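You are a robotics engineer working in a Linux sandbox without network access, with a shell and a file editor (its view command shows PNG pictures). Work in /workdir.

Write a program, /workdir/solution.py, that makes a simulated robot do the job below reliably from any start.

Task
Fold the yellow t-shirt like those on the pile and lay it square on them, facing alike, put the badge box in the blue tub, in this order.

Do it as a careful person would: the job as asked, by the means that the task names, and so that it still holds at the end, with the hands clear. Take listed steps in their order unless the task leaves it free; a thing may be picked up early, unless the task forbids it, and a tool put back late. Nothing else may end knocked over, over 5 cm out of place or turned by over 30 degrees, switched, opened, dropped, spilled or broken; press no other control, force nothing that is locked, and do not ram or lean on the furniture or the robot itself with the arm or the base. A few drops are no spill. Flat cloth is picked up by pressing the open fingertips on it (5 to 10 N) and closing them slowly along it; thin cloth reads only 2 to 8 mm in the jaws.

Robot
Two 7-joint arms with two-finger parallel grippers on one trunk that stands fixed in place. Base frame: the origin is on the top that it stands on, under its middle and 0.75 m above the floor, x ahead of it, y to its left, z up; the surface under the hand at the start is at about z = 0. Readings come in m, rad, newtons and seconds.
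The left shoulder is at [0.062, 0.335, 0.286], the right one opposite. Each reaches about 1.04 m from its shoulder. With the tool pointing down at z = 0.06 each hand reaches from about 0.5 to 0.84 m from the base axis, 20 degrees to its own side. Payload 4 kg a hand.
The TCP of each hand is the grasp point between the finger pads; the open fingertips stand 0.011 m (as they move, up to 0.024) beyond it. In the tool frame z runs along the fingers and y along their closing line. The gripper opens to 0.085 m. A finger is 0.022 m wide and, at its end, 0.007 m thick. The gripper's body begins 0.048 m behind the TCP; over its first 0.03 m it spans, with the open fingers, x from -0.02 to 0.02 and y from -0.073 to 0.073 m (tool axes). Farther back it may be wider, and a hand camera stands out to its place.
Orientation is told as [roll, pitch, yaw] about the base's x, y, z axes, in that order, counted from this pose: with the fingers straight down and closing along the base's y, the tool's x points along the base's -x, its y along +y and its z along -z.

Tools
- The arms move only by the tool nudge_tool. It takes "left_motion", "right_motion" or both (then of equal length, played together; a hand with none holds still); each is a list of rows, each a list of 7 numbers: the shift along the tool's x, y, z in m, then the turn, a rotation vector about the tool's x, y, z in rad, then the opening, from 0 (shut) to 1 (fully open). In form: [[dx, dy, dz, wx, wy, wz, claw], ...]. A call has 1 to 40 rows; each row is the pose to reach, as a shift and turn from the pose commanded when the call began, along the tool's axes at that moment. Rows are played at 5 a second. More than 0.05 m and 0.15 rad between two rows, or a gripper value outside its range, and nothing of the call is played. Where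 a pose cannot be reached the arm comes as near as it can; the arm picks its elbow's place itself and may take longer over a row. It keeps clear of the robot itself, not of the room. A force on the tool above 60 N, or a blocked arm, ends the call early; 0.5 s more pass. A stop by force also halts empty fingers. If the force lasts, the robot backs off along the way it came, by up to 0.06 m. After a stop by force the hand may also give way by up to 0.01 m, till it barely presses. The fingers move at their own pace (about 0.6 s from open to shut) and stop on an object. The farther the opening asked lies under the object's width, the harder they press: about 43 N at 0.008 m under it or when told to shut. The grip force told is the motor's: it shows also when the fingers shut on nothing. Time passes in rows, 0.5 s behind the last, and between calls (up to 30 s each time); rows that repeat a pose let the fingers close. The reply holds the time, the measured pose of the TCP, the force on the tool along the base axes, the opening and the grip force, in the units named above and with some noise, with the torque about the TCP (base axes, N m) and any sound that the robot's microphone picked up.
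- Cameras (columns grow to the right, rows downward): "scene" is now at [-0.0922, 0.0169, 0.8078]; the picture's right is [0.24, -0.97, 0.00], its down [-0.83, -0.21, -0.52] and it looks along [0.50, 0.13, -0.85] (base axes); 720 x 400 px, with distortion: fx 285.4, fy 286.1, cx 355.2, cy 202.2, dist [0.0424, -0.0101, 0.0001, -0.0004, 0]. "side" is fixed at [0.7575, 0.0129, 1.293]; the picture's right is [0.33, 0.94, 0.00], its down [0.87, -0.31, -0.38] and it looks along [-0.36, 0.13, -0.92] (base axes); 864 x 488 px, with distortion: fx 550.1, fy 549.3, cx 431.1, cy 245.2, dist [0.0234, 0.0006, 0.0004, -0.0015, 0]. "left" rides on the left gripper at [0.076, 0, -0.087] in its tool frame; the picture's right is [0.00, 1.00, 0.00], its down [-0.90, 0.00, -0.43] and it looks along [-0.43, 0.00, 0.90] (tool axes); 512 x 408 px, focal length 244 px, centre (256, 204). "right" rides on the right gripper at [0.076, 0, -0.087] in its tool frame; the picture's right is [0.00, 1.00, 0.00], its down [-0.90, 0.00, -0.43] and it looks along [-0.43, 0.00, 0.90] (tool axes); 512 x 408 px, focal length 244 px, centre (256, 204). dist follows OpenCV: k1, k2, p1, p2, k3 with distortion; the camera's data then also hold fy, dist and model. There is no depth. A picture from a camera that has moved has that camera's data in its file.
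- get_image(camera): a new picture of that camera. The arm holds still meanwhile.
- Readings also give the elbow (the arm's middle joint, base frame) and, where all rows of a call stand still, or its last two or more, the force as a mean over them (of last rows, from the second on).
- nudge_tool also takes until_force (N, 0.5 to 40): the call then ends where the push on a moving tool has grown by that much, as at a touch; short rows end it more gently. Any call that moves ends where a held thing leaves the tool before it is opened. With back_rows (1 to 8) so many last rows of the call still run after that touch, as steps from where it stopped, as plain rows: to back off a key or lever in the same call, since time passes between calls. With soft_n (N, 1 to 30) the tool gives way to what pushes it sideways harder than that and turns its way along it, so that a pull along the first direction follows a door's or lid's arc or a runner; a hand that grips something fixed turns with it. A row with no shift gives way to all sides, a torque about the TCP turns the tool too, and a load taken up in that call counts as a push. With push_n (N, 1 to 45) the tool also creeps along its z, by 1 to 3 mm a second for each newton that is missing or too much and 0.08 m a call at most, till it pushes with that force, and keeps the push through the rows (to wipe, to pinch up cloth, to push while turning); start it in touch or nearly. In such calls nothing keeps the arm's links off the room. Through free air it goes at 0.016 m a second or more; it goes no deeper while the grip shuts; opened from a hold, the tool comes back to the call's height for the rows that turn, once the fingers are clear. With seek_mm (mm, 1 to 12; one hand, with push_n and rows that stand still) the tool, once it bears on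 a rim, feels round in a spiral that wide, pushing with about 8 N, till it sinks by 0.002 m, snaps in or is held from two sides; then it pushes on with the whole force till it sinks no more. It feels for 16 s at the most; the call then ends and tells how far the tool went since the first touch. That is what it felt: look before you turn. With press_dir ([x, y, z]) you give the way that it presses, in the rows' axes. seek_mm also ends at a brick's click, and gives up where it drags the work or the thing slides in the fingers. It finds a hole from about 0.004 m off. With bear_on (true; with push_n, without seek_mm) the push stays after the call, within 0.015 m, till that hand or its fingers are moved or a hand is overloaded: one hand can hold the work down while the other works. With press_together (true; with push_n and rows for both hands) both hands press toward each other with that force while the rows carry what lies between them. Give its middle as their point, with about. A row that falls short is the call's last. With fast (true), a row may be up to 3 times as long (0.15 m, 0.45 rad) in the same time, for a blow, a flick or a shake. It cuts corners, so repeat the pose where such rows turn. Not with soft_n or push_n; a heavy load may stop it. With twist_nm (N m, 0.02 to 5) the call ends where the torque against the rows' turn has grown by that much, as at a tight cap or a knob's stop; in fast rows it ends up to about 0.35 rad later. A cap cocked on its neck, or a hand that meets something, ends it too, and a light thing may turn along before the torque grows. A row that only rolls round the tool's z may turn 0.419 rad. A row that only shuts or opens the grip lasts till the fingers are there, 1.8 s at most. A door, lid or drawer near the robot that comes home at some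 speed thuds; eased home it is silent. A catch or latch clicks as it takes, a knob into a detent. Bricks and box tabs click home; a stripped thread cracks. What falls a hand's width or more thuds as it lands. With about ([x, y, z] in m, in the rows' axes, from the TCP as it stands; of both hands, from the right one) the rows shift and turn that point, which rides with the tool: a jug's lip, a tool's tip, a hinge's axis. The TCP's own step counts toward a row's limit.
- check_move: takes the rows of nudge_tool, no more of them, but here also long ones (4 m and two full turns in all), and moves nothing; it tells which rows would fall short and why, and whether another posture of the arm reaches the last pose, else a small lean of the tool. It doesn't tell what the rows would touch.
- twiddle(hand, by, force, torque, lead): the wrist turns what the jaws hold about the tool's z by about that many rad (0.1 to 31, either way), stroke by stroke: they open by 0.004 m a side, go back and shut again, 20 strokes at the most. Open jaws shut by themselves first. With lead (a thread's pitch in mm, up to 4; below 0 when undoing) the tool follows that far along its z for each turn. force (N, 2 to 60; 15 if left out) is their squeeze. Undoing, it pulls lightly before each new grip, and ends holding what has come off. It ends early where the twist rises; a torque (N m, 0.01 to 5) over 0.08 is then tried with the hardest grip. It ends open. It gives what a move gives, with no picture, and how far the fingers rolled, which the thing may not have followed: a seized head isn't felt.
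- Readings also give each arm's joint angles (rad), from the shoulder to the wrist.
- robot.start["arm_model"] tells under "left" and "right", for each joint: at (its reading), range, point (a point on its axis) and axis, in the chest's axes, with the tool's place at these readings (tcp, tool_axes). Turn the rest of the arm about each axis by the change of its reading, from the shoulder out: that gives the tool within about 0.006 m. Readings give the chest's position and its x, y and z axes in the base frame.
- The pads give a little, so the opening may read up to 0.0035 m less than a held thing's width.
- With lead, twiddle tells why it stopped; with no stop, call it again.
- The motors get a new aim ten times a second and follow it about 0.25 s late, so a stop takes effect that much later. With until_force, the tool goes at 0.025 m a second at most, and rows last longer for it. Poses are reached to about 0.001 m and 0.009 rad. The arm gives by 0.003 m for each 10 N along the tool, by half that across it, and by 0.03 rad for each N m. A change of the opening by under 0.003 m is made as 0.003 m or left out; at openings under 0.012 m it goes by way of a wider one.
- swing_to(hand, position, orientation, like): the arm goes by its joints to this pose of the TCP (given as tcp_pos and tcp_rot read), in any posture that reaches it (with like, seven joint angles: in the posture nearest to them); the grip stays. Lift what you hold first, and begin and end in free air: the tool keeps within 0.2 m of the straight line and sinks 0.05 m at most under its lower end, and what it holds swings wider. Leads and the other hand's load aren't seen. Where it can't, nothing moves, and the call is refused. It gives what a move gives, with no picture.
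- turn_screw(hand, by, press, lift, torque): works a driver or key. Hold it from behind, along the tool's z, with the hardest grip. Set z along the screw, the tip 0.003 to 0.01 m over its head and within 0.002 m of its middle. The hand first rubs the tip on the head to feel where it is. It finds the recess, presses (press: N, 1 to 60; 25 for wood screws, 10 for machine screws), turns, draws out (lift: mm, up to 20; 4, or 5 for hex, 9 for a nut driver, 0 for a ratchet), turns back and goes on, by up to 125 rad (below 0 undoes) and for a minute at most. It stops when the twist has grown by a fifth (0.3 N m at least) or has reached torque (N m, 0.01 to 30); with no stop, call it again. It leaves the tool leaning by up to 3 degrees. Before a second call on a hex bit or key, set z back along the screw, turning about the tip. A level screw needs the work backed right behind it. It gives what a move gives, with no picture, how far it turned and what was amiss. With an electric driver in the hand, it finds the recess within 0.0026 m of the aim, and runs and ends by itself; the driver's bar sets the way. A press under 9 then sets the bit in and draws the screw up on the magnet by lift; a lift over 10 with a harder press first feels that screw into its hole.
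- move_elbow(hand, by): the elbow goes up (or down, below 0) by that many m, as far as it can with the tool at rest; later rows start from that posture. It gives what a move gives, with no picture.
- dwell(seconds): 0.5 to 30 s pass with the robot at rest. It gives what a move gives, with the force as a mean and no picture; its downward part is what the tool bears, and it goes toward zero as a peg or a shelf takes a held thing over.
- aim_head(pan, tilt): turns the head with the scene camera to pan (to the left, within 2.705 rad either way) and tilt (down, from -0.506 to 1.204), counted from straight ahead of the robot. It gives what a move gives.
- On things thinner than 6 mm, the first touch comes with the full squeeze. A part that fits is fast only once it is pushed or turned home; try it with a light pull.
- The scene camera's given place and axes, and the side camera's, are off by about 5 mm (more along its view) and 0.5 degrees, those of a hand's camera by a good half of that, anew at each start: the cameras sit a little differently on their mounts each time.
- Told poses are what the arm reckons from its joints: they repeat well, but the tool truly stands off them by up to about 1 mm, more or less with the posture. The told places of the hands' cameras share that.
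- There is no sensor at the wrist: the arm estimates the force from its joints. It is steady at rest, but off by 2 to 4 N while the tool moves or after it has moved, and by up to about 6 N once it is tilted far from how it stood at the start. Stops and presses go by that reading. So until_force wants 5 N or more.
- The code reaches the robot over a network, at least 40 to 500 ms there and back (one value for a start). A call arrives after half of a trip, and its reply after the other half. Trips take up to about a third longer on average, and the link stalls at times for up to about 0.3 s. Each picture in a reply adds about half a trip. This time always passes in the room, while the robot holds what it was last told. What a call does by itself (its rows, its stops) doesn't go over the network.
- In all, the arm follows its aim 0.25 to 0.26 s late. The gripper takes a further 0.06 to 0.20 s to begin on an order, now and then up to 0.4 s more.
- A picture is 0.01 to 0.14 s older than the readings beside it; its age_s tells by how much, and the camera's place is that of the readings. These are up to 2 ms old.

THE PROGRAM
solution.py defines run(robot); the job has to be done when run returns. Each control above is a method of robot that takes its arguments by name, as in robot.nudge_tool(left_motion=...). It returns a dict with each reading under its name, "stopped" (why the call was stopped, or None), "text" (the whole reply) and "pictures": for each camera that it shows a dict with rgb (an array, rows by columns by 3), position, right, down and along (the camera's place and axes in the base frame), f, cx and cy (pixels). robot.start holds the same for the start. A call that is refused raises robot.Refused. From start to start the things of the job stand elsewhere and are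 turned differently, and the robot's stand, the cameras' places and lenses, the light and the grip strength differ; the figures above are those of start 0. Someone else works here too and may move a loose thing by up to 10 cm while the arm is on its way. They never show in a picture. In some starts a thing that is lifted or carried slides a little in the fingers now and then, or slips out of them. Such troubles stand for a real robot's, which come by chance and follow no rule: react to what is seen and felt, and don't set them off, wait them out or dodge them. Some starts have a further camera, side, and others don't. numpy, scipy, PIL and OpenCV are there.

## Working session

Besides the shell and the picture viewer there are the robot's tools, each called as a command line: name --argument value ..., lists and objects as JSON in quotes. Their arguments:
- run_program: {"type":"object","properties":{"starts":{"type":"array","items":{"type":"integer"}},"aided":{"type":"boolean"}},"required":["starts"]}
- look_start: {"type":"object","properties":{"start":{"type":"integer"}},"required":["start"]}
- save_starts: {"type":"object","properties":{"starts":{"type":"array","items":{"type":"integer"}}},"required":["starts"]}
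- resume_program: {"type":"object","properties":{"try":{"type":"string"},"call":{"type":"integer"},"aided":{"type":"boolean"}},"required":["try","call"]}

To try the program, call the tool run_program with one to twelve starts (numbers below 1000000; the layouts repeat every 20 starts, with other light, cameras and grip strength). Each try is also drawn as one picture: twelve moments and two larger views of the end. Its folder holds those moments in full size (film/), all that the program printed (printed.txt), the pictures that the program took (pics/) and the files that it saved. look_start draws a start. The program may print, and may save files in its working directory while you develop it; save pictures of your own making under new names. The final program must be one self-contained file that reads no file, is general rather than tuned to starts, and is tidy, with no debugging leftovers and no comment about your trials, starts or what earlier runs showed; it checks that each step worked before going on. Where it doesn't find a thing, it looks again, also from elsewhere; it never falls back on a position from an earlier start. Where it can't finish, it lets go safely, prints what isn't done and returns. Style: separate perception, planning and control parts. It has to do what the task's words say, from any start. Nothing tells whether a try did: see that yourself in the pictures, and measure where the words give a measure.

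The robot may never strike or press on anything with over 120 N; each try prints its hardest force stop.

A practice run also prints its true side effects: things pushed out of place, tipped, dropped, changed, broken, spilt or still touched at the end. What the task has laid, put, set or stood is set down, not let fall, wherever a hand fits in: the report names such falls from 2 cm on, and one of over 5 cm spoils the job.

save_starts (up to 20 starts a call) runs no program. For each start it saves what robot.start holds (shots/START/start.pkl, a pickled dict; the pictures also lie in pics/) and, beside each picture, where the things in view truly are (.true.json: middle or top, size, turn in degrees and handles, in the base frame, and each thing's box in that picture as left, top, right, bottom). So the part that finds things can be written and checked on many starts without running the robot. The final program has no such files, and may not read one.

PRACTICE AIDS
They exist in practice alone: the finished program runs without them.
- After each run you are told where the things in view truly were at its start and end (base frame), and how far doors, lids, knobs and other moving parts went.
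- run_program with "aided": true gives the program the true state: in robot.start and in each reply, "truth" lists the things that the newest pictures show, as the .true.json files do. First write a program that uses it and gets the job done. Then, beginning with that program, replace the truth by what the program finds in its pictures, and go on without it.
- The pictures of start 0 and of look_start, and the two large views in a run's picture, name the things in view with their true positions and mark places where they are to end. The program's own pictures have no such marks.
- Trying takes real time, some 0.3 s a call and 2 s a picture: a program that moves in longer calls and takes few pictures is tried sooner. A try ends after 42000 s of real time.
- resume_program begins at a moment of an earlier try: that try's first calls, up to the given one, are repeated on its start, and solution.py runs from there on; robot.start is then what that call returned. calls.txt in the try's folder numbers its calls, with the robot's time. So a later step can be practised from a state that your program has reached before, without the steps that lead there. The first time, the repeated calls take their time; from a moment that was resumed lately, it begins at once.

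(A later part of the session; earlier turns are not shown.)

```bash
cd /workdir; ls; cat build.sh; wc -l src/*; cat src/a_head.py src/b_perception.py
```

```text
__pycache__
build.sh
dev
keep
old
pics
runs
shots
sim
solution.py
src
start0
#!/bin/bash
# build.sh            -> final solution.py
# build.sh MIN file   -> dev build with watchdog
cd /workdir
if [ $# -eq 0 ]; then cat src/?_*.py > solution.py
else m=$1; shift; { cat src/?_*.py; echo; echo "DEADLINE = $(( $(date +%s) + m*60 ))"; cat dev/tail.py "$@"; } > solution.py; fi
python3 -m py_compile solution.py && echo built $(date) $(wc -l < solution.py)
  140 src/a_head.py
  406 src/b_perception.py
  235 src/c_planning.py
  205 src/d_control.py
  213 src/e_desk.py
  333 src/f_shirt.py
 1532 total
"""Fold the yellow t-shirt onto the pile, then put the badge box in the blue tub.

The shirt is lifted and regripped by its lowest point until it hangs from two opposite corners. It
is laid out flat with the print up, and its lower half is folded under. Then it is pinched along one
side fold and let down on the pile in a zigzag, which tucks both sides under. The basket, the pile's
board and the box's tray are slid aside as far as the work needs, and slid back afterwards.

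Lengths are in m and angles in degrees, in the base frame, unless said otherwise.
"""
from itertools import combinations

import cv2
import numpy as np
from scipy import ndimage
from scipy.optimize import least_squares, minimize
from scipy.spatial.transform import Rotation

# ================================================================ what is known beforehand

HANDS = ('left', 'right')
OTHER = {'left': 'right', 'right': 'left'}
SIDE = {'left': 1, 'right': -1}
SHOULDER = {hand: np.array([0.06, 0.33 * SIDE[hand], 0.286]) for hand in HANDS}
HEAD = np.array([-0.16, 0.0, 0.875])
FINGERS_DOWN = np.diag([-1.0, 1.0, -1.0])
OPEN = 0.085
FINGER_WIDTH = 0.022
TIP = 0.024                     # shut fingertips beyond the TCP
CAMERA = np.array([0.076, 0.0, -0.111])     # a hand's camera in the tool's axes, from the fingertips
SIGHT = np.array([-0.2, 0.0, 1.0])          # the middle of what it sees past the fingers
UPPER_ARM, FOREARM, WRIST_TO_TIP = 0.421, 0.314, 0.334
WRIST_REACH = (0.30, 0.705)     # easy distances from shoulder to wrist
WRIST_BEND, WRIST_ROLL = 103.0, 150.0
ROW_TIME = 0.2

TABLE = np.array([[0.0, -0.44], [0.74, 0.92]])      # nearest right and farthest left corner
BASKET = (0.31, 0.24, 0.06)
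BOARD = (0.39, 0.32, 0.006)     # under the pile
BOX = (0.075, 0.05, 0.03)
TRAY = (0.105, 0.085, 0.009)
TUB = (0.15, 0.11, 0.035)
FLOOR_THICKNESS = 0.004         # of the tray and the tub

# Points of the flat shirt are (u, v): u from the middle outward, v from the neck downward.
TOP_EDGE = np.array([(0.0, 0.02), (0.04, 0.016), (0.077, 0.001), (0.092, 0.013), (0.212, 0.063), (0.374, 0.17)])
HALF_SPAN, HALF_WIDTH, SHIRT_LENGTH = 0.374, 0.235, 0.68
PRINT_ZONE = np.array([[-0.1, 0.11], [0.1, 0.3]])


class Trouble(Exception):
    """A step did not work out."""


def persist(step, recover, tries=3):
    """Do a step; after trouble, recover and try it again."""
    for tries_left in reversed(range(tries)):
        try:
            return step()
        except Trouble as trouble:
            recover()
            if not tries_left:
                raise
            print(f'Trying again: {trouble}.')


# ================================================================ geometry

def norm(vector):
    return float(np.linalg.norm(vector))


def unit(vector):
    return np.asarray(vector, float) / (norm(vector) + 1e-12)


def heading(vector):
    return float(np.degrees(np.arctan2(vector[1], vector[0])))


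def direction(angle):
    return np.array([np.cos(np.radians(angle)), np.sin(np.radians(angle))])


def wrap(angle, period=360.0):
    return (angle + period / 2) % period - period / 2


def at_height(points, z):
    points = np.asarray(points, float)[..., :2]
    return np.concatenate([points, np.full(points.shape[:-1] + (1,), float(z))], -1)


def grid(low, high, cell):
    """Points of a plane, indexed by their first and then their second coordinate."""
    return np.stack(np.meshgrid(*(np.arange(a, b, cell) for a, b in zip(low, high)), indexing='ij'), -1)


class Place:
    """A flat thing's own axes on the table: the first points to `angle`, the second to its left."""

    def __init__(self, x, y, angle):
        self.origin = np.array([x, y], float)
        self.angle = float(angle)
        self.axes = np.array([direction(angle), direction(angle + 90)])

    def world(self, points):
        return self.origin + np.asarray(points, float) @ self.axes

    def local(self, points):
        return (np.asarray(points, float)[..., :2] - self.origin) @ self.axes.T


class Block(Place):
    """An upright box-shaped thing."""

    def __init__(self, x, y, angle, size, foot=0.0):
        super().__init__(x, y, angle)
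        self.size = np.array(size, float)
        self.foot, self.top = foot, foot + size[2]

    def corners(self, margin=0.0):
        return self.world(np.array([(1, 1), (-1, 1), (-1, -1), (1, -1)]) * (self.size[:2] / 2 + margin))

    def vertices(self):
        return np.vstack([at_height(self.corners(), z) for z in (self.foot, self.top)])

    def covers(self, points, margin=0.0):
        return (abs(self.local(points)) < self.size[:2] / 2 + margin).all(-1)


def collar_place(pile):
    """The (u, v) axes of the pile's topmost shirt."""
    return Place(*pile.world((-pile.size[0] / 2, 0)), pile.angle - 90)


def top_edge(u):
    """The points of the shirt's neckline and shoulders at some u."""
    return np.stack([u, np.interp(np.abs(u), *TOP_EDGE.T)], -1)


# ================================================================ perception

CELL = 0.002
EDGE_DROP = 0.014               # the rounded edges of a folded shirt lie this far under its top


def yellowness(rgb):
    r, g, b = np.moveaxis(rgb, -1, 0)
    return (np.minimum(r, g) - b) / (np.maximum(r, g) + 10) * (g < 1.1 * r)


def is_yellow(rgb):
    return yellowness(rgb) > 0.3


def inkiness(rgb):
    """From 0 on plain yellow cloth to 1 on its print."""
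    yellow = yellowness(rgb)
    return np.clip(1.3 - 1.5 * yellow / np.median(yellow[yellow > 0.3]), 0, 1) if (yellow > 0.3).any() else 0 * yellow


def is_red(rgb):
    r, g, b = np.moveaxis(rgb, -1, 0)
    return (r > 1.7 * g + 8) & (r > 1.6 * b + 8) & (g - b < 0.3 * (r - b))


def is_blue(rgb):
    r, g, b = np.moveaxis(rgb, -1, 0)
    return (b > 1.6 * r + 5) & (b > 1.15 * g)


def largest_patch(mask, least=1):
    """The largest connected patch of a mask; empty if it has fewer than `least` cells."""
    labels, count = ndimage.label(mask)
    sizes = np.bincount(labels.ravel(), minlength=2)[1:]
    return labels == (1 + sizes.argmax() if count and sizes.max() >= least else -1)


class View:
    """A picture with its camera. `clear` tells the pixels that no limb hides.

    For a camera on a hand, `gap` is the opening of that hand's fingers.
    """

    def __init__(self, picture, limbs, gap=None):
        self.on_hand = gap is not None
        self.rgb = cv2.GaussianBlur(np.asarray(picture['rgb'], np.float32), (0, 0), 0.7)
        self.position = np.array(picture['position'], float)
        self.axes = np.array([picture['right'], picture['down'], picture['along']], float)
        self.focal = np.array([picture['f'], picture.get('fy', picture['f'])], float)
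        self.centre = np.array([picture['cx'], picture['cy']], float)
        self.distortion = np.array(picture.get('dist', np.zeros(5)), float)
        height, width = self.rgb.shape[:2]
        pixels = np.dstack(np.meshgrid(np.arange(1.5, width, 4), np.arange(1.5, height, 4)))
        flat = cv2.undistortPoints(((pixels - self.centre) / self.focal).reshape(-1, 1, 2), np.eye(3), self.distortion)
        across, down = np.moveaxis(flat.reshape(pixels.shape), -1, 0)
        rays = np.dstack([across, down, np.ones_like(down)]) @ self.axes
        rays /= np.linalg.norm(rays, axis=-1, keepdims=True)
        hidden = np.zeros(down.shape, bool)
        if self.on_hand:
            hidden = (down > 0.115) & ((abs(across) > 3.6 * gap - 0.03) | (down > 0.5))
        for a, b, radius in limbs:
            for offset in np.linspace(a, b, 12) - self.position:
                hidden |= rays @ offset > np.sqrt(max(offset @ offset - radius ** 2, 0))
        self.clear = cv2.resize(np.uint8(~hidden), (width, height), interpolation=cv2.INTER_NEAREST)

    def project(self, points):
        local = (np.asarray(points, float) - self.position) @ self.axes.T
        x, y = np.moveaxis(np.clip(local[..., :2] / np.maximum(local[..., 2:], 1e-6), -20, 20), -1, 0)
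        k1, k2, p1, p2, k3 = self.distortion
        square = np.minimum(x * x + y * y, 3.5)
        gain = 1 + square * (k1 + square * (k2 + square * k3))
        return np.stack([x * gain + 2 * p1 * x * y + p2 * (square + 2 * x * x),
                         y * gain + 2 * p2 * x * y + p1 * (square + 2 * y * y)], -1) * self.focal + self.centre

    def sample(self, points, image=None):
        """The picture's colours, or another image's values, at a two-dimensional array of points."""
        pixels = self.project(points).astype(np.float32)
        return cv2.remap(self.rgb if image is None else image, pixels, None, cv2.INTER_LINEAR)

    def sees(self, points):
        return self.sample(points, self.clear.astype(np.float32)) > 0.99

    def without(self, block):
        """The picture with a block blacked out."""
        corners = block.corners(0.012)
        rim = np.linspace(corners, np.roll(corners, 1, 0), 20).reshape(-1, 2)
        points = np.vstack([at_height(rim, z) for z in (block.foot, block.top + 0.012)])
        points = points[(points - self.position) @ self.axes[2] > 0.05]
        if len(points) < 3:
            return self.rgb
        hull = cv2.convexHull(np.rint(self.project(points)).astype(np.int32))
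        return cv2.fillPoly(self.rgb.copy(), [hull], (0, 0, 0))


# ---------------------------------------------------------------- rigid things

def find_block(view, colour, size, foot, zone):
    """Fit a block's silhouette to the largest patch of a colour within a zone of the table, or None."""
    points = grid(*zone, CELL)
    tops = at_height(points, foot + size[2])
    coloured = colour(view.sample(tops)) & view.sees(tops)
    closed = ndimage.binary_fill_holes(ndimage.binary_closing(np.pad(coloured, 6), iterations=5))[6:-6, 6:-6]
    patch = largest_patch(ndimage.binary_opening(closed, iterations=5), 0.3 * size[0] * size[1] / CELL ** 2)
    if not patch.any():
        return None
    patch = ndimage.binary_dilation(patch, iterations=3) & coloured
    hull = cv2.convexHull(points[patch].astype(np.float32))[:, 0]
    normals = direction(np.arange(0, 360, 5)).T
    extents = (hull @ normals.T).max(0) + CELL / 2

    def misfit(p):
        rays = Block(*p[:3], size, foot).vertices() - view.position
        seen = view.position[:2] + rays[:, :2] * (foot + size[2] - view.position[2]) / rays[:, 2:]
        return (seen @ normals.T).max(0) - p[3] - extents     # p[3] allows for blur and round corners

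    best = min((least_squares(misfit, [*hull.mean(0), angle, 0], loss='soft_l1', f_scale=0.002, x_scale='jac')
                for angle in (-60, 0, 60)), key=lambda result: result.cost)
    found = Block(*best.x[:2], wrap(best.x[2], 180), size, foot)
    whole = view.sees(at_height(found.corners(0.004), found.top)[None]).all()
    return found if whole and np.median(abs(best.fun)) < 0.004 and abs(best.x[3]) < 0.09 * size[0] else None


def find_rim(view, size, near, reach, angles):
    """The rectangular rim near a point along which the picture gets darker inward, or None."""
    cell = 0.003 if size[0] > 0.2 else 0.0015
    extent = reach + norm(size[:2]) / 2 + 0.01
    points = at_height(grid(near - extent, near + extent, cell), size[2])
    shade = np.log(view.sample(points).max(-1) + 10)
    slopes = [ndimage.gaussian_filter(shade, 1.0, order=order) for order in ((1, 0), (0, 1))]
    usable = ndimage.binary_erosion(view.sees(points), iterations=3) & ~ndimage.binary_dilation(
        is_red(view.sample(points)) | is_yellow(view.sample(points)), iterations=3)
    steps = np.arange(-reach, reach + 1e-9, cell)
    first = int(round((extent - reach) / cell))
    best = (0.0, None)
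    for angle in angles:
        corners = Block(0, 0, angle, size).corners(-cell)
        scores = []
        for a, b in zip(corners, np.roll(corners, -1, 0)):
            outward = unit(a + b)
            slope = (slopes[0] * outward[0] + slopes[1] * outward[1]) * usable
            edge = np.maximum(slope / (abs(slope) + 0.06), -0.1)
            cells = np.rint(np.linspace(0.88 * a + 0.12 * b, 0.12 * a + 0.88 * b, 20) / cell).astype(int) + first
            scores.append(np.mean([edge[i:i + len(steps), j:j + len(steps)] for i, j in cells], 0))
        score = np.mean(scores, 0)
        i, j = np.unravel_index(score.argmax(), score.shape)
        if score[i, j] > best[0]:
            best = (score[i, j], Block(near[0] + steps[i], near[1] + steps[j], angle, size))
    return best[1] if best[0] > 0.3 else None


def find_pile(view, zone, top):
    """The rectangle round the folded shirts, with its first axis from the collar to the fold, or None."""
    points = grid(*zone, CELL)
    edges = at_height(points, top - EDGE_DROP)
    yellow = ndimage.binary_opening(is_yellow(view.sample(edges)) & view.sees(edges), iterations=3)
    patch = ndimage.binary_fill_holes(largest_patch(yellow, 0.04 / CELL ** 2))
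    if not patch.any():
        return None
    centre, sides, angle = cv2.minAreaRect(points[patch].astype(np.float32))
    pile = Block(*centre, angle + 90 * (sides[1] > sides[0]), (max(sides) + CELL, min(sides) + CELL, top))
    whole = view.sees(at_height(pile.corners(0.004), top - EDGE_DROP)[None]).all()
    marks = find_marks(view, pile)
    if not whole or marks is None or patch.sum() * CELL ** 2 < 0.8 * sides[0] * sides[1]:
        return None
    lettering, stripe = pile.local(marks)
    return Block(*centre, wrap(pile.angle + 180 * (stripe[0] < lettering[0])), pile.size)


def find_marks(view, pile):
    """The middles of the topmost print and of the red stripe under its lettering, or None."""
    points = pile.world(grid(-0.36 * pile.size[:2], 0.36 * pile.size[:2], CELL))
    colours = view.sample(at_height(points, pile.top))
    ink = ndimage.binary_opening(~is_yellow(colours))
    stripe = largest_patch(colours[..., 0] > 1.9 * colours[..., 1], 10)
    return np.array([points[ink].mean(0), points[stripe].mean(0)]) if ink.any() and stripe.any() else None


def read_print(view, pile):
    """The ink on the pile's topmost shirt, over the cells of PRINT_ZONE."""
    return inkiness(view.sample(at_height(collar_place(pile).world(grid(*PRINT_ZONE, CELL)), pile.top)))


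# ---------------------------------------------------------------- the hanging shirt

def hanging_cloth(view, grip, pile):
    """The points that look like cloth on the upright plane through a grip that faces the camera."""
    across = direction(heading(grip - view.position) + 90)
    plane = grid((-0.25, 0.04), (0.25, grip[2]), 0.003)
    points = np.dstack([grip[:2] + plane[..., :1] * across, plane[..., 1]])
    return points[largest_patch(ndimage.binary_opening(is_yellow(view.sample(points, view.without(pile)))), 60)]


def lowest_part(cloth, rise):
    """The middle of the lowest lobe of hanging cloth, `rise` above its end."""
    end = cloth[cloth[:, 2] < cloth[:, 2].min() + 0.004].mean(0)
    off_level = abs(cloth[:, 2] - end[2] - rise)
    level = cloth[off_level < off_level.min() + 0.0035]
    apart = np.linalg.norm(level - end, axis=1)
    return level[apart < apart.min() + 0.012].mean(0)


def hanging_tip(level_view, head_view, grip, pile, rise, depth):
    """Where to grip the lowest lobe, `rise` above its end, or None.

    A level view gives the line to it and the head a stretch of that line. The point of this stretch
    is taken that is nearest to `depth` beyond the plumb line of the grip.
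    """
    cloth = hanging_cloth(level_view, grip, pile)
    if not len(cloth):
        return None
    spot = lowest_part(cloth, rise)
    sight = unit(spot - level_view.position)
    depths = np.arange(-0.14, 0.14, 0.002)
    colours = head_view.without(pile)
    for slack in (0.0, 0.01, 0.025):
        hits = is_yellow(head_view.sample(spot + np.outer(depths, sight)[None] + (0, 0, slack), colours))
        stretch = depths[largest_patch(hits[0], 4)]
        if len(stretch):
            margin = min(0.024, np.ptp(stretch) / 2)
            return spot + sight * np.clip(depth, stretch[0] + margin, stretch[-1] - margin)
    return None


# ---------------------------------------------------------------- the lying shirt

class Cloth:
    """The shirt as seen from above, each spot taken from the best view of it; `pile` is left out."""

    def __init__(self, views, pile, height=0.004):
        self.points = grid(*TABLE, CELL)
        points = at_height(self.points, height)
        colours = np.zeros(points.shape, np.float32)
        coarseness = np.full(points.shape[:2], np.inf)
        for view in views:
            distance = np.linalg.norm(points - view.position, axis=-1) * (1 if view.on_hand else 10)
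            better = view.sees(points) & (distance < coarseness)
            colours[better] = view.sample(points, view.without(pile) if pile else None)[better]
            coarseness[better] = distance[better]
        self.seen = np.isfinite(coarseness)
        yellow = ndimage.binary_opening(is_yellow(colours), iterations=2)
        self.mask = ndimage.binary_fill_holes(largest_patch(yellow, 0.004 / CELL ** 2))
        self.area = self.mask.sum() * CELL ** 2
        bare = np.pad(self.seen & ~self.mask, 1)
        self.outside_by = CELL * (ndimage.distance_transform_edt(~self.mask)
                                  - ndimage.distance_transform_edt(~bare)[1:-1, 1:-1])
        self.ink = np.float32(inkiness(colours) * (self.mask & self.seen & (self.outside_by < -0.01)))

    @staticmethod
    def _read(layer, points):
        cells = (np.atleast_2d(points) - TABLE[0]) / CELL
        return ndimage.map_coordinates(layer, np.moveaxis(cells, -1, 0), output=float, order=1, mode='nearest')

    def distance(self, points):
        """How far points lie outside the cloth; negative on it."""
        return self._read(self.outside_by, points)

    def shows_ink(self):
        return self.ink.sum() * CELL ** 2 > 0.001

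    def thickest_spot(self):
        if not self.area:
            raise Trouble('the shirt is not to be seen')
        return self.points.reshape(-1, 2)[ndimage.distance_transform_edt(self.mask).argmax()]

    def edge(self, point, outward, reach=0.06):
        """Where the cloth ends on the way outward through a point."""
        line = point + np.outer(np.arange(reach, -reach, -0.001), outward)
        return line[np.argmax(np.r_[self.distance(line)[:-1] < 0, True])]

    def find_neck(self):
        """The shirt's place by the outline of its neck and shoulders, or None."""
        line = top_edge(np.linspace(-0.13, 0.13, 27))

        def misfits(origins, angle):
            on, under = (origins[..., None, :] + Place(0, 0, angle).world(part - top_edge(0.0))
                         for part in (line, line[::3] + (0, 0.03)))
            return np.concatenate([self.distance(on), np.maximum(self.distance(under) + 0.015, 0),
                                   0.02 * (1 - self._read(self.seen.view(np.uint8), on))], -1)

        rim = self.points[self.mask & (self.outside_by > -1.5 * CELL)][::2]
        if not len(rim):
            return None
        angles = np.arange(0, 360, 5)
        costs = np.array([np.linalg.norm(misfits(rim, angle), axis=-1) for angle in angles])
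        best = min((least_squares(lambda p: misfits(p[:2], p[2]), [*rim[costs[i].argmin()], angles[i]],
                                  x_scale=(1, 1, 500)) for i in costs.min(1).argsort()[:8]), key=lambda fit: fit.cost)
        fits = norm(best.fun) / np.sqrt(len(line)) < 0.0035
        return Place(*Place(*best.x).world(-top_edge(0.0)), wrap(best.x[2])) if fits else None

    def find_hem(self):
        """The shirt's place by its hem, which is the cloth's far end, or None."""
        points = self.points[self.mask]
        if not len(points):
            return None
        left, right = (points[(points @ direction(angle)).argmax()] for angle in (45, -45))
        if not 0.8 < norm(right - left) / (2 * HALF_WIDTH) < 1.1:
            return None
        rough = Place(*(left + right) / 2, heading(right - left))
        left, right = (self.edge(rough.world((u, 0)), rough.axes[1], 0.04) for u in (-0.17, 0.17))
        hem = Place(*(left + right) / 2, heading(right - left))
        return Place(*hem.world((0, -SHIRT_LENGTH)), hem.angle) if abs(wrap(hem.angle + 90)) < 25 else None

    def find_print(self, ink):
        """The shirt's place by its print, whose ink is given, or None."""
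        middle = PRINT_ZONE.mean(0)
        cells = grid(*PRINT_ZONE, CELL) - middle
        centred = np.float32(ink - ink.mean())

        def peak(angle):
            turn = cv2.getRotationMatrix2D(tuple((np.array(ink.shape[::-1]) - 1) / 2), float(angle), 1.0)
            scores = cv2.filter2D(self.ink, -1, cv2.warpAffine(centred, turn, ink.shape[::-1]))
            return scores.max(), *self.points.reshape(-1, 2)[scores.argmax()], angle

        def unlikeness(p):
            seen = self._read(self.ink, Place(*p).world(cells))
            return 1 - unit((seen - seen.mean()).ravel()) @ unit(centred.ravel())

        start = np.array(max(map(peak, range(0, 360, 8)))[1:])
        best = minimize(unlikeness, start, method='Nelder-Mead',
                        options={'initial_simplex': start + np.vstack([np.zeros(3), np.diag([0.004, 0.004, 3])]),
                                 'xatol': 0.1, 'fatol': 1e-4})
        return Place(*Place(*best.x).world(-middle), wrap(best.x[2])) if best.fun < 0.5 else None


def fold_misfits(cloth, place, length):
    """By how much the cloth reaches beyond the line of the cross fold, on both sides of the chest."""
    return np.array([place.local(cloth.edge(place.world((u, length)), place.axes[1], 0.1))[1] - length
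                     for u in (-0.12, 0.12)])


def is_halved(cloth, place, pile):
    """Whether the shirt lies with its collar and chest flat and its cross fold where the pile's shirts have theirs."""
    length = pile.size[0]
    neckline = place.world(top_edge(np.linspace(-0.13, 0.13, 27)))
    chest = place.world(grid((-0.15, 0.055), (0.15, length - 0.03), 0.01))
    misfits = fold_misfits(cloth, place, length)
    return (abs(misfits + 0.003).max() < 0.021 and np.ptp(misfits) < 0.022 and abs(wrap(place.angle)) < 25
            and abs(cloth.distance(neckline)).max() < 0.02 and (cloth.distance(chest) < 0).mean() > 0.98)


# ---------------------------------------------------------------- the shirt on the pile

FOLDED_HEIGHT = 0.022           # of the fresh shirt above the pile
EDGE_UNSEEN = 0.006             # the part of a rounded edge that a relief misses
COLLAR_POINTS = 0.02            # how far these seem to stand out from a folded shirt's rectangle
EDGE_LIMIT = 0.024              # how far a neat shirt's place, edges and width may be off the pile's
STRAY_LIMIT = 0.015             # how far anything may stick out of it
TURN_LIMIT = 7.0
RISE_LIMITS = (0.045, 0.065)    # for its humps and for the loops of its corners


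def likeness(views, points):
    """Up to 1 where several views show the same grain at these points, so that a surface is there."""
    grains = []
    for view in views:
        shade = np.log(view.sample(points).sum(-1) + 10)
        grain = cv2.GaussianBlur(shade, (0, 0), 0.6) - cv2.GaussianBlur(shade, (0, 0), 2)
        grains.append(grain / np.sqrt(cv2.GaussianBlur(grain ** 2, (0, 0), 2) + 1e-6))
    return cv2.GaussianBlur(np.mean([a * b for a, b in combinations(grains, 2)], 0), (0, 0), 3.5)


class Relief:
    """Where cloth lies on and round the pile and how far it rises above it, over the pile's (u, v)."""

    def __init__(self, views, pile):
        self.length, self.width = pile.size[:2]
        cells = grid((-0.2, -0.05), (0.2, self.length + 0.06), CELL)
        self.u, self.v = np.moveaxis(cells, -1, 0)
        points = collar_place(pile).world(cells)
        levels = np.arange(0, pile.top + 0.08, CELL)
        scores = np.array([likeness(views, at_height(points, z)) for z in levels])
        heights = ndimage.median_filter(levels[scores.argmax(0)], 7)
        yellow = np.all([is_yellow(view.sample(np.dstack([points, heights]))) for view in views], 0)
        sure = ndimage.binary_opening(yellow & (scores.max(0) > 0.3), iterations=2)
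        self.cloth = ndimage.binary_fill_holes(largest_patch(sure))
        self.rise = (heights - pile.top) * self.cloth

    def edges(self):
        """How far the topmost shirt reaches beyond each side of the pile and beyond its fold.

        A row for each of these edges holds the least, the middling and the greatest overhang along it.
        """
        raised = self.rise > 0.008
        rows = (self.v[0] > 0.08) & (self.v[0] < self.length - 0.04)
        columns = abs(self.u[:, 0]) < self.width / 2 - 0.04
        sides = [(side * self.u * raised).max(0)[rows] - self.width / 2 for side in (1, -1)]
        fold = (self.v * raised).max(1)[columns] - self.length
        return np.array([np.percentile(edge, (2, 50, 98)) for edge in (*sides, fold)]) + EDGE_UNSEEN

    def strays(self):
        """How far any cloth reaches beyond each side of the pile, beyond its fold and beyond its collar's points."""
        beyond = (self.u - self.width / 2, -self.u - self.width / 2, self.v - self.length, -self.v - COLLAR_POINTS)
        return np.array([layer[self.cloth].max(initial=0) for layer in beyond]) + EDGE_UNSEEN


def lies_square(relief, place, pile):
    """Whether the shirt on the pile is smooth, has its print over the pile's and its edges along the pile's."""
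    target, middle = collar_place(pile), PRINT_ZONE.mean(0)
    edges = relief.edges()
    centred = abs(target.local(place.world(middle)) - middle).max() < EDGE_LIMIT
    aligned = abs(wrap(place.angle - target.angle)) < TURN_LIMIT
    fitting = abs(edges).max() < EDGE_LIMIT and abs(edges[0, 1:] + edges[1, 1:]).max() < EDGE_LIMIT
    tucked_in = (relief.strays() - np.maximum(np.r_[edges[:, 1], 0], 0)).max() < STRAY_LIMIT
    smooth = (np.percentile(relief.rise, (95, 99.5)) < RISE_LIMITS).all()
    return centred and aligned and fitting and tucked_in and smooth
```

```bash
cd /workdir; cat src/c_planning.py src/d_control.py
```

```text
# ================================================================ planning
# A waypoint holds the place of the shut fingertips, the azimuth that the fingers point to, their
# dip below level, their roll, and the gap between the jaws. With no roll the jaws close along a
# level line and the camera is on top or on the far side. Yaw is where the camera's side points
# when the tool is set upright; the jaws close across it.

PINCH_GAP = 0.045
DEEP_PINCH_GAP = 0.07           # gathers a ridge tall enough to take the layer underneath along
EDGE_GRIP = 0.018               # how far inside the cloth's edge a finger's middle is set
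COLLAR_GRIPS = ((0.09, 0.04), (0.09, 0.07), (0.09, 0.11), (0.09, 0.16))
ELBOWS_OUT = 40.0               # how far the tools lean apart when one hand is behind the other
HANGING_SKEW = 0.008            # how far the halved shirt's far side hangs toward the collar
LOOP_ROOM = 0.03                # the first flap is laid so much farther out, as its fold stands in a loop
LAY_TURNS = (6.5, -1.5)         # of the hands' line as they lay either flap; the cross fold's loop is the widest
TRAILING = 35.0                 # how far the tools lean over while they tuck a flap under


def tool_axes(azimuth, dip, roll):
    a, d = np.radians([azimuth, dip])
    z = np.array([np.cos(d) * np.cos(a), np.cos(d) * np.sin(a), -np.sin(d)])
    x = np.array([np.sin(d) * np.cos(a), np.sin(d) * np.sin(a), np.cos(d)])
    return np.stack([x, np.cross(z, x), z], 1) @ Rotation.from_rotvec([0, 0, np.radians(roll)]).as_matrix()


def tip_shortfall(gap):
    """How far the fingertips stand back from their shut place at this gap."""
    return float(np.interp(gap, [0.013, 0.029, 0.042, 0.059, 0.072, 0.085], [0, 0.0004, 0.002, 0.005, 0.0083, 0.013]))


def outward(hand, point):
    return heading(np.asarray(point)[:2] - SHOULDER[hand][:2])


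def steepest_dip(hand, point, azimuth, lean=125.0, wish=90.0):
    """The dip nearest to a wish that keeps the wrist in easy reach, and by how much that fails."""
    dips = np.arange(90 - lean, 90.1 + min(lean, 35), 0.5)
    d = np.radians(dips)
    fingers = np.c_[np.outer(np.cos(d), direction(azimuth)), -np.sin(d)]
    wrists = np.asarray(point) - WRIST_TO_TIP * fingers - SHOULDER[hand]
    reach = np.linalg.norm(wrists, axis=1)
    level = np.linalg.norm(wrists[:, :2], axis=1)
    at_wrist = np.arccos(np.clip((reach ** 2 + FOREARM ** 2 - UPPER_ARM ** 2) / (2 * reach * FOREARM), -1, 1))
    slope = np.arctan2(wrists[:, 2], level) - at_wrist
    forearms = np.c_[wrists[:, :2] * (np.cos(slope) / level)[:, None], np.sin(slope)]
    bend = np.degrees(np.arccos(np.clip((forearms * fingers).sum(1), -1, 1)))
    excess = (np.maximum(np.maximum(reach - WRIST_REACH[1], WRIST_REACH[0] - reach), 0)
              + 0.0035 * np.maximum(bend - WRIST_BEND, 0))
    best = np.argmin(excess * 1e5 + abs(dips - wish))
    return float(dips[best]), float(excess[best])


def upright(hand, point, yaw=None, gap=0.0, aside=0.0):
    """The waypoint at a point with the tool as upright as the arm allows.

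    With `aside`, up to 1, the tool leans toward the arm's own side, to leave room for the other arm.
    """
    azimuth = outward(hand, point)
    azimuth += aside * (-90 * SIDE[hand] - azimuth) / 2
    roll = 0.0 if yaw is None else np.clip(azimuth - yaw, -WRIST_ROLL, WRIST_ROLL)
    return np.array([*point, azimuth, steepest_dip(hand, point, azimuth, wish=90 - aside * ELBOWS_OUT)[0], roll, gap])


def shifted(waypoint, by=(0, 0, 0), gap=None):
    return np.r_[waypoint[:3] + by, waypoint[3:6], waypoint[6] if gap is None else gap]


def leaning(waypoint, azimuth, lean, share):
    """The waypoint with its fingers turned some share of the way to a lean toward an azimuth."""
    if not share:
        return waypoint
    level = (1 - share) * tool_axes(*waypoint[3:6])[:2, 2] + share * np.sin(np.radians(lean)) * direction(azimuth)
    return np.r_[waypoint[:3], heading(level), np.degrees(np.arccos(norm(level))),
                 waypoint[5] + heading(level) - waypoint[3], waypoint[6]]


def easy_yaw(hand, point, yaw, turn=0.0):
    """Of a yaw and its opposite, the one that needs less roll halfway through a coming turn."""
    easiest = outward(hand, point) - turn / 2
    return easiest + wrap(yaw - easiest, 180)


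def viewpoint(hand, point, height, yaw=None):
    """The waypoint at a height from which a hand's camera has a point of the table in full sight."""
    def miss(spot):
        waypoint = upright(hand, at_height(spot, height), yaw)
        axes = tool_axes(*waypoint[3:6])
        camera, sight = waypoint[:3] + axes @ CAMERA, axes @ SIGHT
        cramped = max(0.29 - norm(spot - SHOULDER[hand][:2]), 0)
        return norm(point - (camera - sight * camera[2] / sight[2])[:2]) + 10 * cramped

    best = np.asarray(point, float)
    for step in (0.08, 0.08, 0.04, 0.02, 0.01):
        best = min(best + grid((-step, -step), (1.5 * step, 1.5 * step), step).reshape(-1, 2), key=miss)
    return upright(hand, at_height(best, height), yaw, OPEN)


def touching(hand, point, yaw, gap):
    """The waypoint with both open fingertips just on a level point, as near to a yaw as reach allows."""
    for turn in sorted(range(-90, 91, 10), key=abs):
        azimuth = easy_yaw(hand, point, yaw + turn)
        dip, excess = steepest_dip(hand, point, azimuth, lean=25.0)
        if excess < 0.008:
            fingers = tool_axes(azimuth, dip, 0)[:, 2]
            edge = (0, 0, FINGER_WIDTH / 2 * abs(np.cos(np.radians(dip))))
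            return np.array([*(point + tip_shortfall(gap) * fingers + edge), azimuth, dip, azimuth - yaw - turn, gap])
    raise Trouble('a spot on the table is out of reach')


def resample(keys, rows, calm):
    """One key a row along straight legs. `calm` rows are averaged, so hanging cloth does not swing."""
    times = np.r_[0, np.cumsum(rows)]
    count = max(1, int(np.ceil(times[-1] - 1e-6)))
    track = np.array([np.interp(np.linspace(0, times[-1], count + 1)[1:], times, column) for column in keys.T]).T
    padded = np.vstack([keys[:1]] * (calm - 1) + [track] + [keys[-1:]] * (calm - 1))
    return np.array([padded[i:i + calm].mean(0) for i in range(count + calm - 1)])


class Hold:
    """Two hands that keep a line of cloth taut.

    A stance is the line's middle and its heading from the right hand to the left one. A fifth number,
    up to 1, makes the fingers point to the left of that line. `twist` is each tool's yaw from the heading.
    """

    def __init__(self, waypoints):
        left, right = waypoints['left'], waypoints['right']
        self.stance = np.r_[(left[:3] + right[:3]) / 2, wrap(heading(left - right) - 90) + 90]
        self.span = norm((left - right)[:2])
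        self.twist = {hand: waypoints[hand][3] - waypoints[hand][5] - self.stance[3] for hand in HANDS}

    def waypoints(self, stance):
        *middle, line, trail = np.r_[stance, 0][:5]
        half = np.r_[direction(line), 0] * self.span / 2
        aside = direction(line)[0] ** 2 * min(middle[2] / 0.3, 1)
        return {hand: leaning(upright(hand, middle + SIDE[hand] * half, line + self.twist[hand], 0.0, aside),
                              line + 90, TRAILING, trail) for hand in HANDS}

    def tracks(self, stances, speed, calm):
        keys = np.array([np.r_[stance, 0][:5] for stance in (self.stance, *stances)])
        steps = np.diff(keys, axis=0)
        travel = np.linalg.norm(steps[:, :3], axis=1) + abs(np.radians(steps[:, 3])) * max(self.span / 2, 0.25)
        rows = [self.waypoints(stance) for stance in resample(keys, travel / (speed * ROW_TIME) + 1e-6, calm)]
        return {hand: np.array([row[hand] for row in rows]) for hand in HANDS}


def parked(hand):
    return upright(hand, (0.42, 0.6 * SIDE[hand], 0.4), gap=OPEN)


def overhead(hand, point):
    """The waypoint high over a point, moved out from the shoulder as far as the arm needs."""
    offset = point[:2] - SHOULDER[hand][:2]
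    return upright(hand, at_height(SHOULDER[hand][:2] + max(norm(offset), 0.38) * unit(offset), 0.6))


def hanging_pose(hand, z):
    """Where one hand holds the shirt up, in sight of the head and in reach of the other hand."""
    point, azimuth = (0.60, 0.08 * SIDE[hand], z), -45.0 * SIDE[hand]
    return np.array([*point, azimuth, steepest_dip(hand, point, azimuth)[0], 0.0, 0.0])


def reaching_in(hand, point, back, gap):
    """The level pose, camera down and some way back from a point, in which a hand takes hanging cloth."""
    azimuth = -65.0 * SIDE[hand]
    return np.array([*(point - back * np.r_[direction(azimuth), 0]), azimuth, 0.0, -180.0 * SIDE[hand], gap])


def wheel(start, end, riser):
    """Legs that turn the line between two grips over, without slack or strain; `riser` goes up."""
    sinker = OTHER[riser]
    lines = [pose[riser][:3] - pose[sinker][:3] for pose in (start, end)]
    angles = [np.arctan2(line[1] * SIDE[riser], -line[2]) for line in lines]
    legs = []
    for share in np.linspace(0, 1, 5)[1:]:
        leg = {hand: start[hand] + share * (end[hand] - start[hand]) for hand in HANDS}
        middle = (leg[riser][:3] + leg[sinker][:3]) / 2
        angle = np.interp(share, (0, 1), angles)
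        half = np.interp(share, (0, 1), [norm(line[1:]) / 2 for line in lines])
        for hand, sign in ((riser, 1), (sinker, -1)):
            leg[hand][1:3] = middle[1:] + sign * half * np.array([np.sin(angle) * SIDE[riser], -np.cos(angle)])
            leg[hand][4] = min(leg[hand][4], steepest_dip(hand, leg[hand][:3], leg[hand][3])[0])
        legs.append(leg)
    return legs


def shoulder_spots(cloth, place):
    """Where to pinch the shoulders: as far apart as their edges lie flat and free."""
    spots = []
    for side in (1, -1):
        edge = top_edge(side * np.arange(0.1, 0.23, 0.005))
        flat = edge[np.cumprod(abs(cloth.distance(place.world(edge))) < 0.008 + 0.04 * abs(edge[:, 0])) > 0]
        u = side * max(abs(flat[:, 0]).max(initial=0) - 0.035, 0.11)
        spots.append(cloth.edge(place.world(top_edge(u)), -place.axes[1], 0.02)
                     + (EDGE_GRIP + PINCH_GAP / 2) * place.axes[1])
    return spots


def collar_spots(cloth, place):
    """The hand that takes the shirt beside its collar, from where it unfurls best, and the spots to try."""
    hand = 'left' if place.world(COLLAR_GRIPS[0])[1] > 0.36 else 'right'
    spots = place.world(np.multiply(COLLAR_GRIPS, (-SIDE[hand], 1)))
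    return hand, spots[cloth.distance(spots) < -0.01]


def seam_spots(cloth, place, v):
    """Where to pinch the side seams at some v."""
    return [cloth.edge(place.world((side * HALF_WIDTH, v)), side * place.axes[0], 0.09) - side * EDGE_GRIP * place.axes[0]
            for side in (1, -1)]


def fold_line_pinches(spots, goal):
    """For each hand its spot and yaw, to gather a ridge along the line between two spots.

    `goal` is the heading that the hold is going to have.
    """
    right, left = sorted(spots, key=lambda spot: spot[1])
    line = heading(left - right)
    return {hand: (spot, easy_yaw(hand, spot, line, goal - line)) for hand, spot in (('left', left), ('right', right))}


def zigzag(pile, grips):
    """Stances that let the half-folded shirt down on the pile with both sides tucked under.

    `grips` are the two pinches in the shirt's own coordinates. The long side hangs lowest: its sleeve
    lands first and is laid out to the pile's edge, then the hands come back over it.
    """
    target = collar_place(pile)
    u, v = np.mean(grips, 0) - (DEEP_PINCH_GAP / 2, 0)      # of the cloth at the fingertips
    fold = pile.size[1] / 2 + LOOP_ROOM
    landing, hanging = HALF_SPAN - 2 * fold, u + HALF_SPAN
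    path = [(landing, hanging + 0.05, 0), (landing, hanging + 0.02, 0), (0.004 - fold, u + fold - 0.008, 0),
            (0.0, u, 1), (u - 0.01, 0.03, 1), (u, 0.022, 1)]
    return [np.r_[target.world((across, v + HANGING_SKEW * (1 - back))), pile.top + height,
                  wrap(pile.angle - 90) + 90 + LAY_TURNS[back], back] for across, height, back in path]

# ================================================================ control

ELBOW_UP = (0.3, 0.0, 1.5, 0.0, 1.3, 0.0)               # angles of all joints but the first, in rad
REACHING_IN = (-0.6, 0.6, 0.1, 2.0, -1.4, 1.7, -0.5)    # those of an arm whose hand points level and inward
CLOTH_GAPS = (0.0003, 0.03)                             # what shut jaws read with cloth in them


class Rig:
    """Both arms and the head, driven through waypoints."""

    def __init__(self, robot):
        self.robot = robot
        self.state = robot.start
        self.now = {}
        for hand in HANDS:
            self.now[hand] = np.array([0, 0, 0, 0, 90, 180, min(self.gap(hand), OPEN)], float)
            self._adopt_measured(hand)

    def _order(self, control, **arguments):
        try:
            self.state = control(**arguments)
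        except self.robot.Refused as refusal:
            raise Trouble(f'the robot refused a move ({refusal})') from refusal

    def gap(self, hand):
        return float(self.state[hand + '_width'])

    def holds_cloth(self, hand):
        return self.now[hand][6] == 0 and CLOTH_GAPS[0] < self.gap(hand) < CLOTH_GAPS[1]

    def force(self, hand):
        return np.array(self.state[hand + '_force'], float)

    def tip(self, hand):
        return self.now[hand][:3].copy()

    def _measured(self, hand):
        axes = Rotation.from_euler('xyz', self.state[hand + '_tcp_rot']).as_matrix() @ FINGERS_DOWN
        return np.array(self.state[hand + '_tcp_pos']) + TIP * axes[:, 2], axes

    def _adopt_measured(self, hand):
        tip, axes = self._measured(hand)
        guess = self.now[hand][3:6].copy()

        def misfit(angles):
            return np.r_[Rotation.from_matrix(axes.T @ tool_axes(*angles)).as_rotvec(), 5e-4 * (angles - guess)]

        self.now[hand] = np.r_[tip, least_squares(misfit, guess).x, self.now[hand][6]]

    def swing(self, hand, waypoint, posture):
        """Go to a waypoint by the joints, into the posture nearest to seven joint angles."""
        axes = tool_axes(*waypoint[3:6])
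        self._order(self.robot.swing_to, hand=hand, position=(waypoint[:3] - TIP * axes[:, 2]).tolist(),
                    orientation=Rotation.from_matrix(axes @ FINGERS_DOWN).as_euler('xyz').tolist(), like=list(posture))
        self.now[hand] = np.r_[waypoint[:6], self.now[hand][6]]
        self._adopt_measured(hand)

    def unwind(self, hand, waypoint):
        """Swing to a waypoint with the elbow up, or to one near it if the robot finds no way there."""
        for shift in ((0, 0, 0), (0, 0, -0.06), (-0.06, 0, -0.03), (-0.03, -0.08, -0.03)):
            goal = upright(hand, waypoint[:3] + shift)
            try:
                return self.swing(hand, goal, (-float(np.radians(goal[3])) * SIDE[hand], *ELBOW_UP))
            except Trouble as trouble:
                print(f'Trying again: {trouble}.')
        raise Trouble(f'the {hand} arm cannot be unwound')

    def turn_level(self, hand, waypoint):
        """Bring an empty hand to a level waypoint, by the joints if the robot finds a way."""
        try:
            self.swing(hand, waypoint + (0, 0, 0, 0, 4, 0, 0), REACHING_IN)     # the dip avoids gimbal lock
        except Trouble:
            self.hop({hand: waypoint})

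    def settle(self, goals):
        """Go to waypoints with empty hands, and straighten an arm that has wound itself up."""
        self.hop(goals)
        for hand, waypoint in goals.items():
            joints = self.state[hand + '_joint angles']
            if joints[1] < -0.1 or max(abs(joints[2]), abs(joints[4])) > 1.3:
                self.unwind(hand, waypoint)
                self.hop({hand: waypoint})

    def _rows(self, hand, track):
        """Rows for nudge_tool, and whether they are too long for plain rows."""
        track = np.vstack([self.now[hand], track])
        axes = np.array([tool_axes(*waypoint[3:6]) for waypoint in track])
        tcps = track[:, :3] - TIP * axes[:, :, 2]
        turns = Rotation.from_matrix(axes[0].T @ axes)
        too_long = (np.linalg.norm(np.diff(tcps, axis=0), axis=1).max() > 0.049
                    or (turns[:-1].inv() * turns[1:]).magnitude().max() > 0.145)
        rows = np.c_[(tcps - tcps[0]) @ axes[0], turns.as_rotvec(), np.clip(track[:, 6] / OPEN, 0, 1)]
        return rows[1:].tolist(), bool(too_long)

    def _split_sharp_turns(self, tracks):
        """The tracks with rows put in wherever one row would turn a tool too far."""
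        full = {hand: np.vstack([self.now[hand], track]) for hand, track in tracks.items()}
        turns = [Rotation.from_matrix([tool_axes(*waypoint[3:6]) for waypoint in track]) for track in full.values()]
        parts = np.ceil(np.max([(r[:-1].inv() * r[1:]).magnitude() for r in turns], 0) / 0.36 + 1e-9)
        return {hand: resample(track, parts, 1) for hand, track in full.items()}

    def play(self, tracks, **options):
        """Play one waypoint a row; tell whether the hands arrived. Options go to nudge_tool."""
        tracks = self._split_sharp_turns(tracks)
        for first in range(0, len(next(iter(tracks.values()))), 40):
            arguments = dict(options)
            for hand, track in tracks.items():
                arguments[hand + '_motion'], too_long = self._rows(hand, track[first:first + 40])
                if too_long:
                    arguments['fast'] = True
            self._order(self.robot.nudge_tool, **arguments)
            arrived = not self.state['stopped']
            for hand, track in tracks.items():
                self.now[hand] = track[first:first + 40][-1].copy()
                tip, axes = self._measured(hand)
                askew = Rotation.from_matrix(axes.T @ tool_axes(*self.now[hand][3:6])).magnitude()
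                arrived = arrived and norm(tip - self.tip(hand)) < 0.015 and askew < 0.08
            for hand in tracks:
                astray = norm(self._measured(hand)[0] - self.tip(hand)) > 0.003 and norm(self.force(hand)) < 4
                if options or astray or not arrived:
                    self._adopt_measured(hand)
            if not arrived:
                return False
        return True

    def try_move(self, *legs, speed=0.4, calm=1, **options):
        """Play legs in turn. A leg maps hands to waypoints and may set its 'speed' and least 'rows'."""
        hands = [hand for hand in HANDS if any(hand in leg for leg in legs)]
        keys, rows = [np.array([self.now[hand] for hand in hands])], []
        for leg in legs:
            keys.append(np.array([leg.get(hand, last) for hand, last in zip(hands, keys[-1])]))
            step = keys[-1] - keys[-2]
            turn = abs(np.c_[step[:, 3:6], step[:, 3] - step[:, 5]]).max()
            travel = np.linalg.norm(step[:, :3], axis=1).max() / (leg.get('speed', speed) * ROW_TIME)
            rows.append(np.ceil(max(leg.get('rows', 1), travel, turn / 16) - 1e-6))
        track = resample(np.reshape(keys, (len(keys), -1)), rows, calm)
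        return self.play({hand: track[:, 7 * i:7 * i + 7] for i, hand in enumerate(hands)}, **options)

    def move(self, *legs, **options):
        if not self.try_move(*legs, **options):
            raise Trouble('an arm did not get to its place')

    def hop(self, goals, *legs, clearance=0.11):
        """Go to waypoints by way of a safe height, then play further legs."""
        def raised(waypoints):
            return {hand: shifted(waypoints[hand], (0, 0, max(clearance - waypoints[hand][2], 0))) for hand in goals}

        route = [leg for leg, end in ((raised(self.now), self.now), (raised(goals), goals))
                 if any(end[hand][2] < clearance - 0.005 for hand in goals)]
        self.move(*route, goals, *legs)

    def carry(self, hold, *stances, speed=0.3, calm=6):
        """Take a two-handed hold through stances, easing in from the tools' present poses."""
        tracks = hold.tracks(stances, speed, calm)
        for hand, track in tracks.items():
            fade = np.linspace(1, 0, min(len(track), 8) + 1)[1:, None]
            track[:len(fade), :6] += fade * (self.now[hand] - hold.waypoints(hold.stance)[hand])[:6]
        hold.stance = np.array(stances[-1], float)
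        for _ in range(3):
            if self.play(tracks):
                return
            if not all(self.holds_cloth(hand) and norm(self.force(hand)) < 15 for hand in HANDS):
                break
            reached = sum(np.linalg.norm(tracks[hand][:, :3] - self.tip(hand), axis=1) for hand in HANDS).argmin()
            tracks = {hand: track[min(reached + 1, len(track) - 1):] for hand, track in tracks.items()}
        if max(norm(track[-1, :3] - self.tip(hand)) for hand, track in tracks.items()) > 0.03:
            raise Trouble('the hands did not get to their place with the shirt')

    def tauten(self, hold, span):
        """Lift a hold that is too narrow, and widen it to a span or till the cloth between the hands pulls."""
        if span - hold.span < 0.008:
            return
        self.carry(hold, hold.stance + (0, 0, 0.04, 0), calm=1)
        step = np.r_[direction(hold.stance[3]), 0] * (span - hold.span) / 2
        arrived = self.try_move({hand: shifted(self.now[hand], SIDE[hand] * step) for hand in HANDS},
                                speed=0.02, until_force=5)
        hold.span = norm(self.tip('left') - self.tip('right')) - (0 if arrived else 0.005)

    def withdraw(self):
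        """Take the open hands up and aside."""
        self.hop({hand: upright(hand, (0.42, 0.35 * SIDE[hand], 0.35), gap=OPEN) for hand in HANDS})

    def _limbs(self, camera):
        """Capsules round the parts of the arms that may stand in a camera's way."""
        limbs = []
        for hand in HANDS:
            if hand != camera:
                tip, axes = self._measured(hand)
                elbow, wrist = np.array(self.state[hand + '_elbow']), tip - WRIST_TO_TIP * axes[:, 2]
                palm = tip - 0.11 * axes[:, 2]
                limbs += [(at_height(SHOULDER[hand], 0), SHOULDER[hand], 0.06), (SHOULDER[hand], elbow, 0.075),
                          (elbow, wrist, 0.07), (wrist, palm, 0.06), (palm, palm + 0.08 * axes[:, 0], 0.06),
                          (palm, tip - 0.02 * axes[:, 2], 0.04 + self.gap(hand) / 2)]
        return limbs

    def look(self, camera):
        picture = self.robot.get_image(camera=camera)['pictures'][camera]
        return View(picture, self._limbs(camera), self.gap(camera) if camera in HANDS else None)

    def aim_head(self, point):
        offset = np.asarray(point, float) - HEAD
        self._order(self.robot.aim_head, pan=float(np.arctan2(offset[1], offset[0])),
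                    tilt=float(np.arctan2(-offset[2], norm(offset[:2]))))
```

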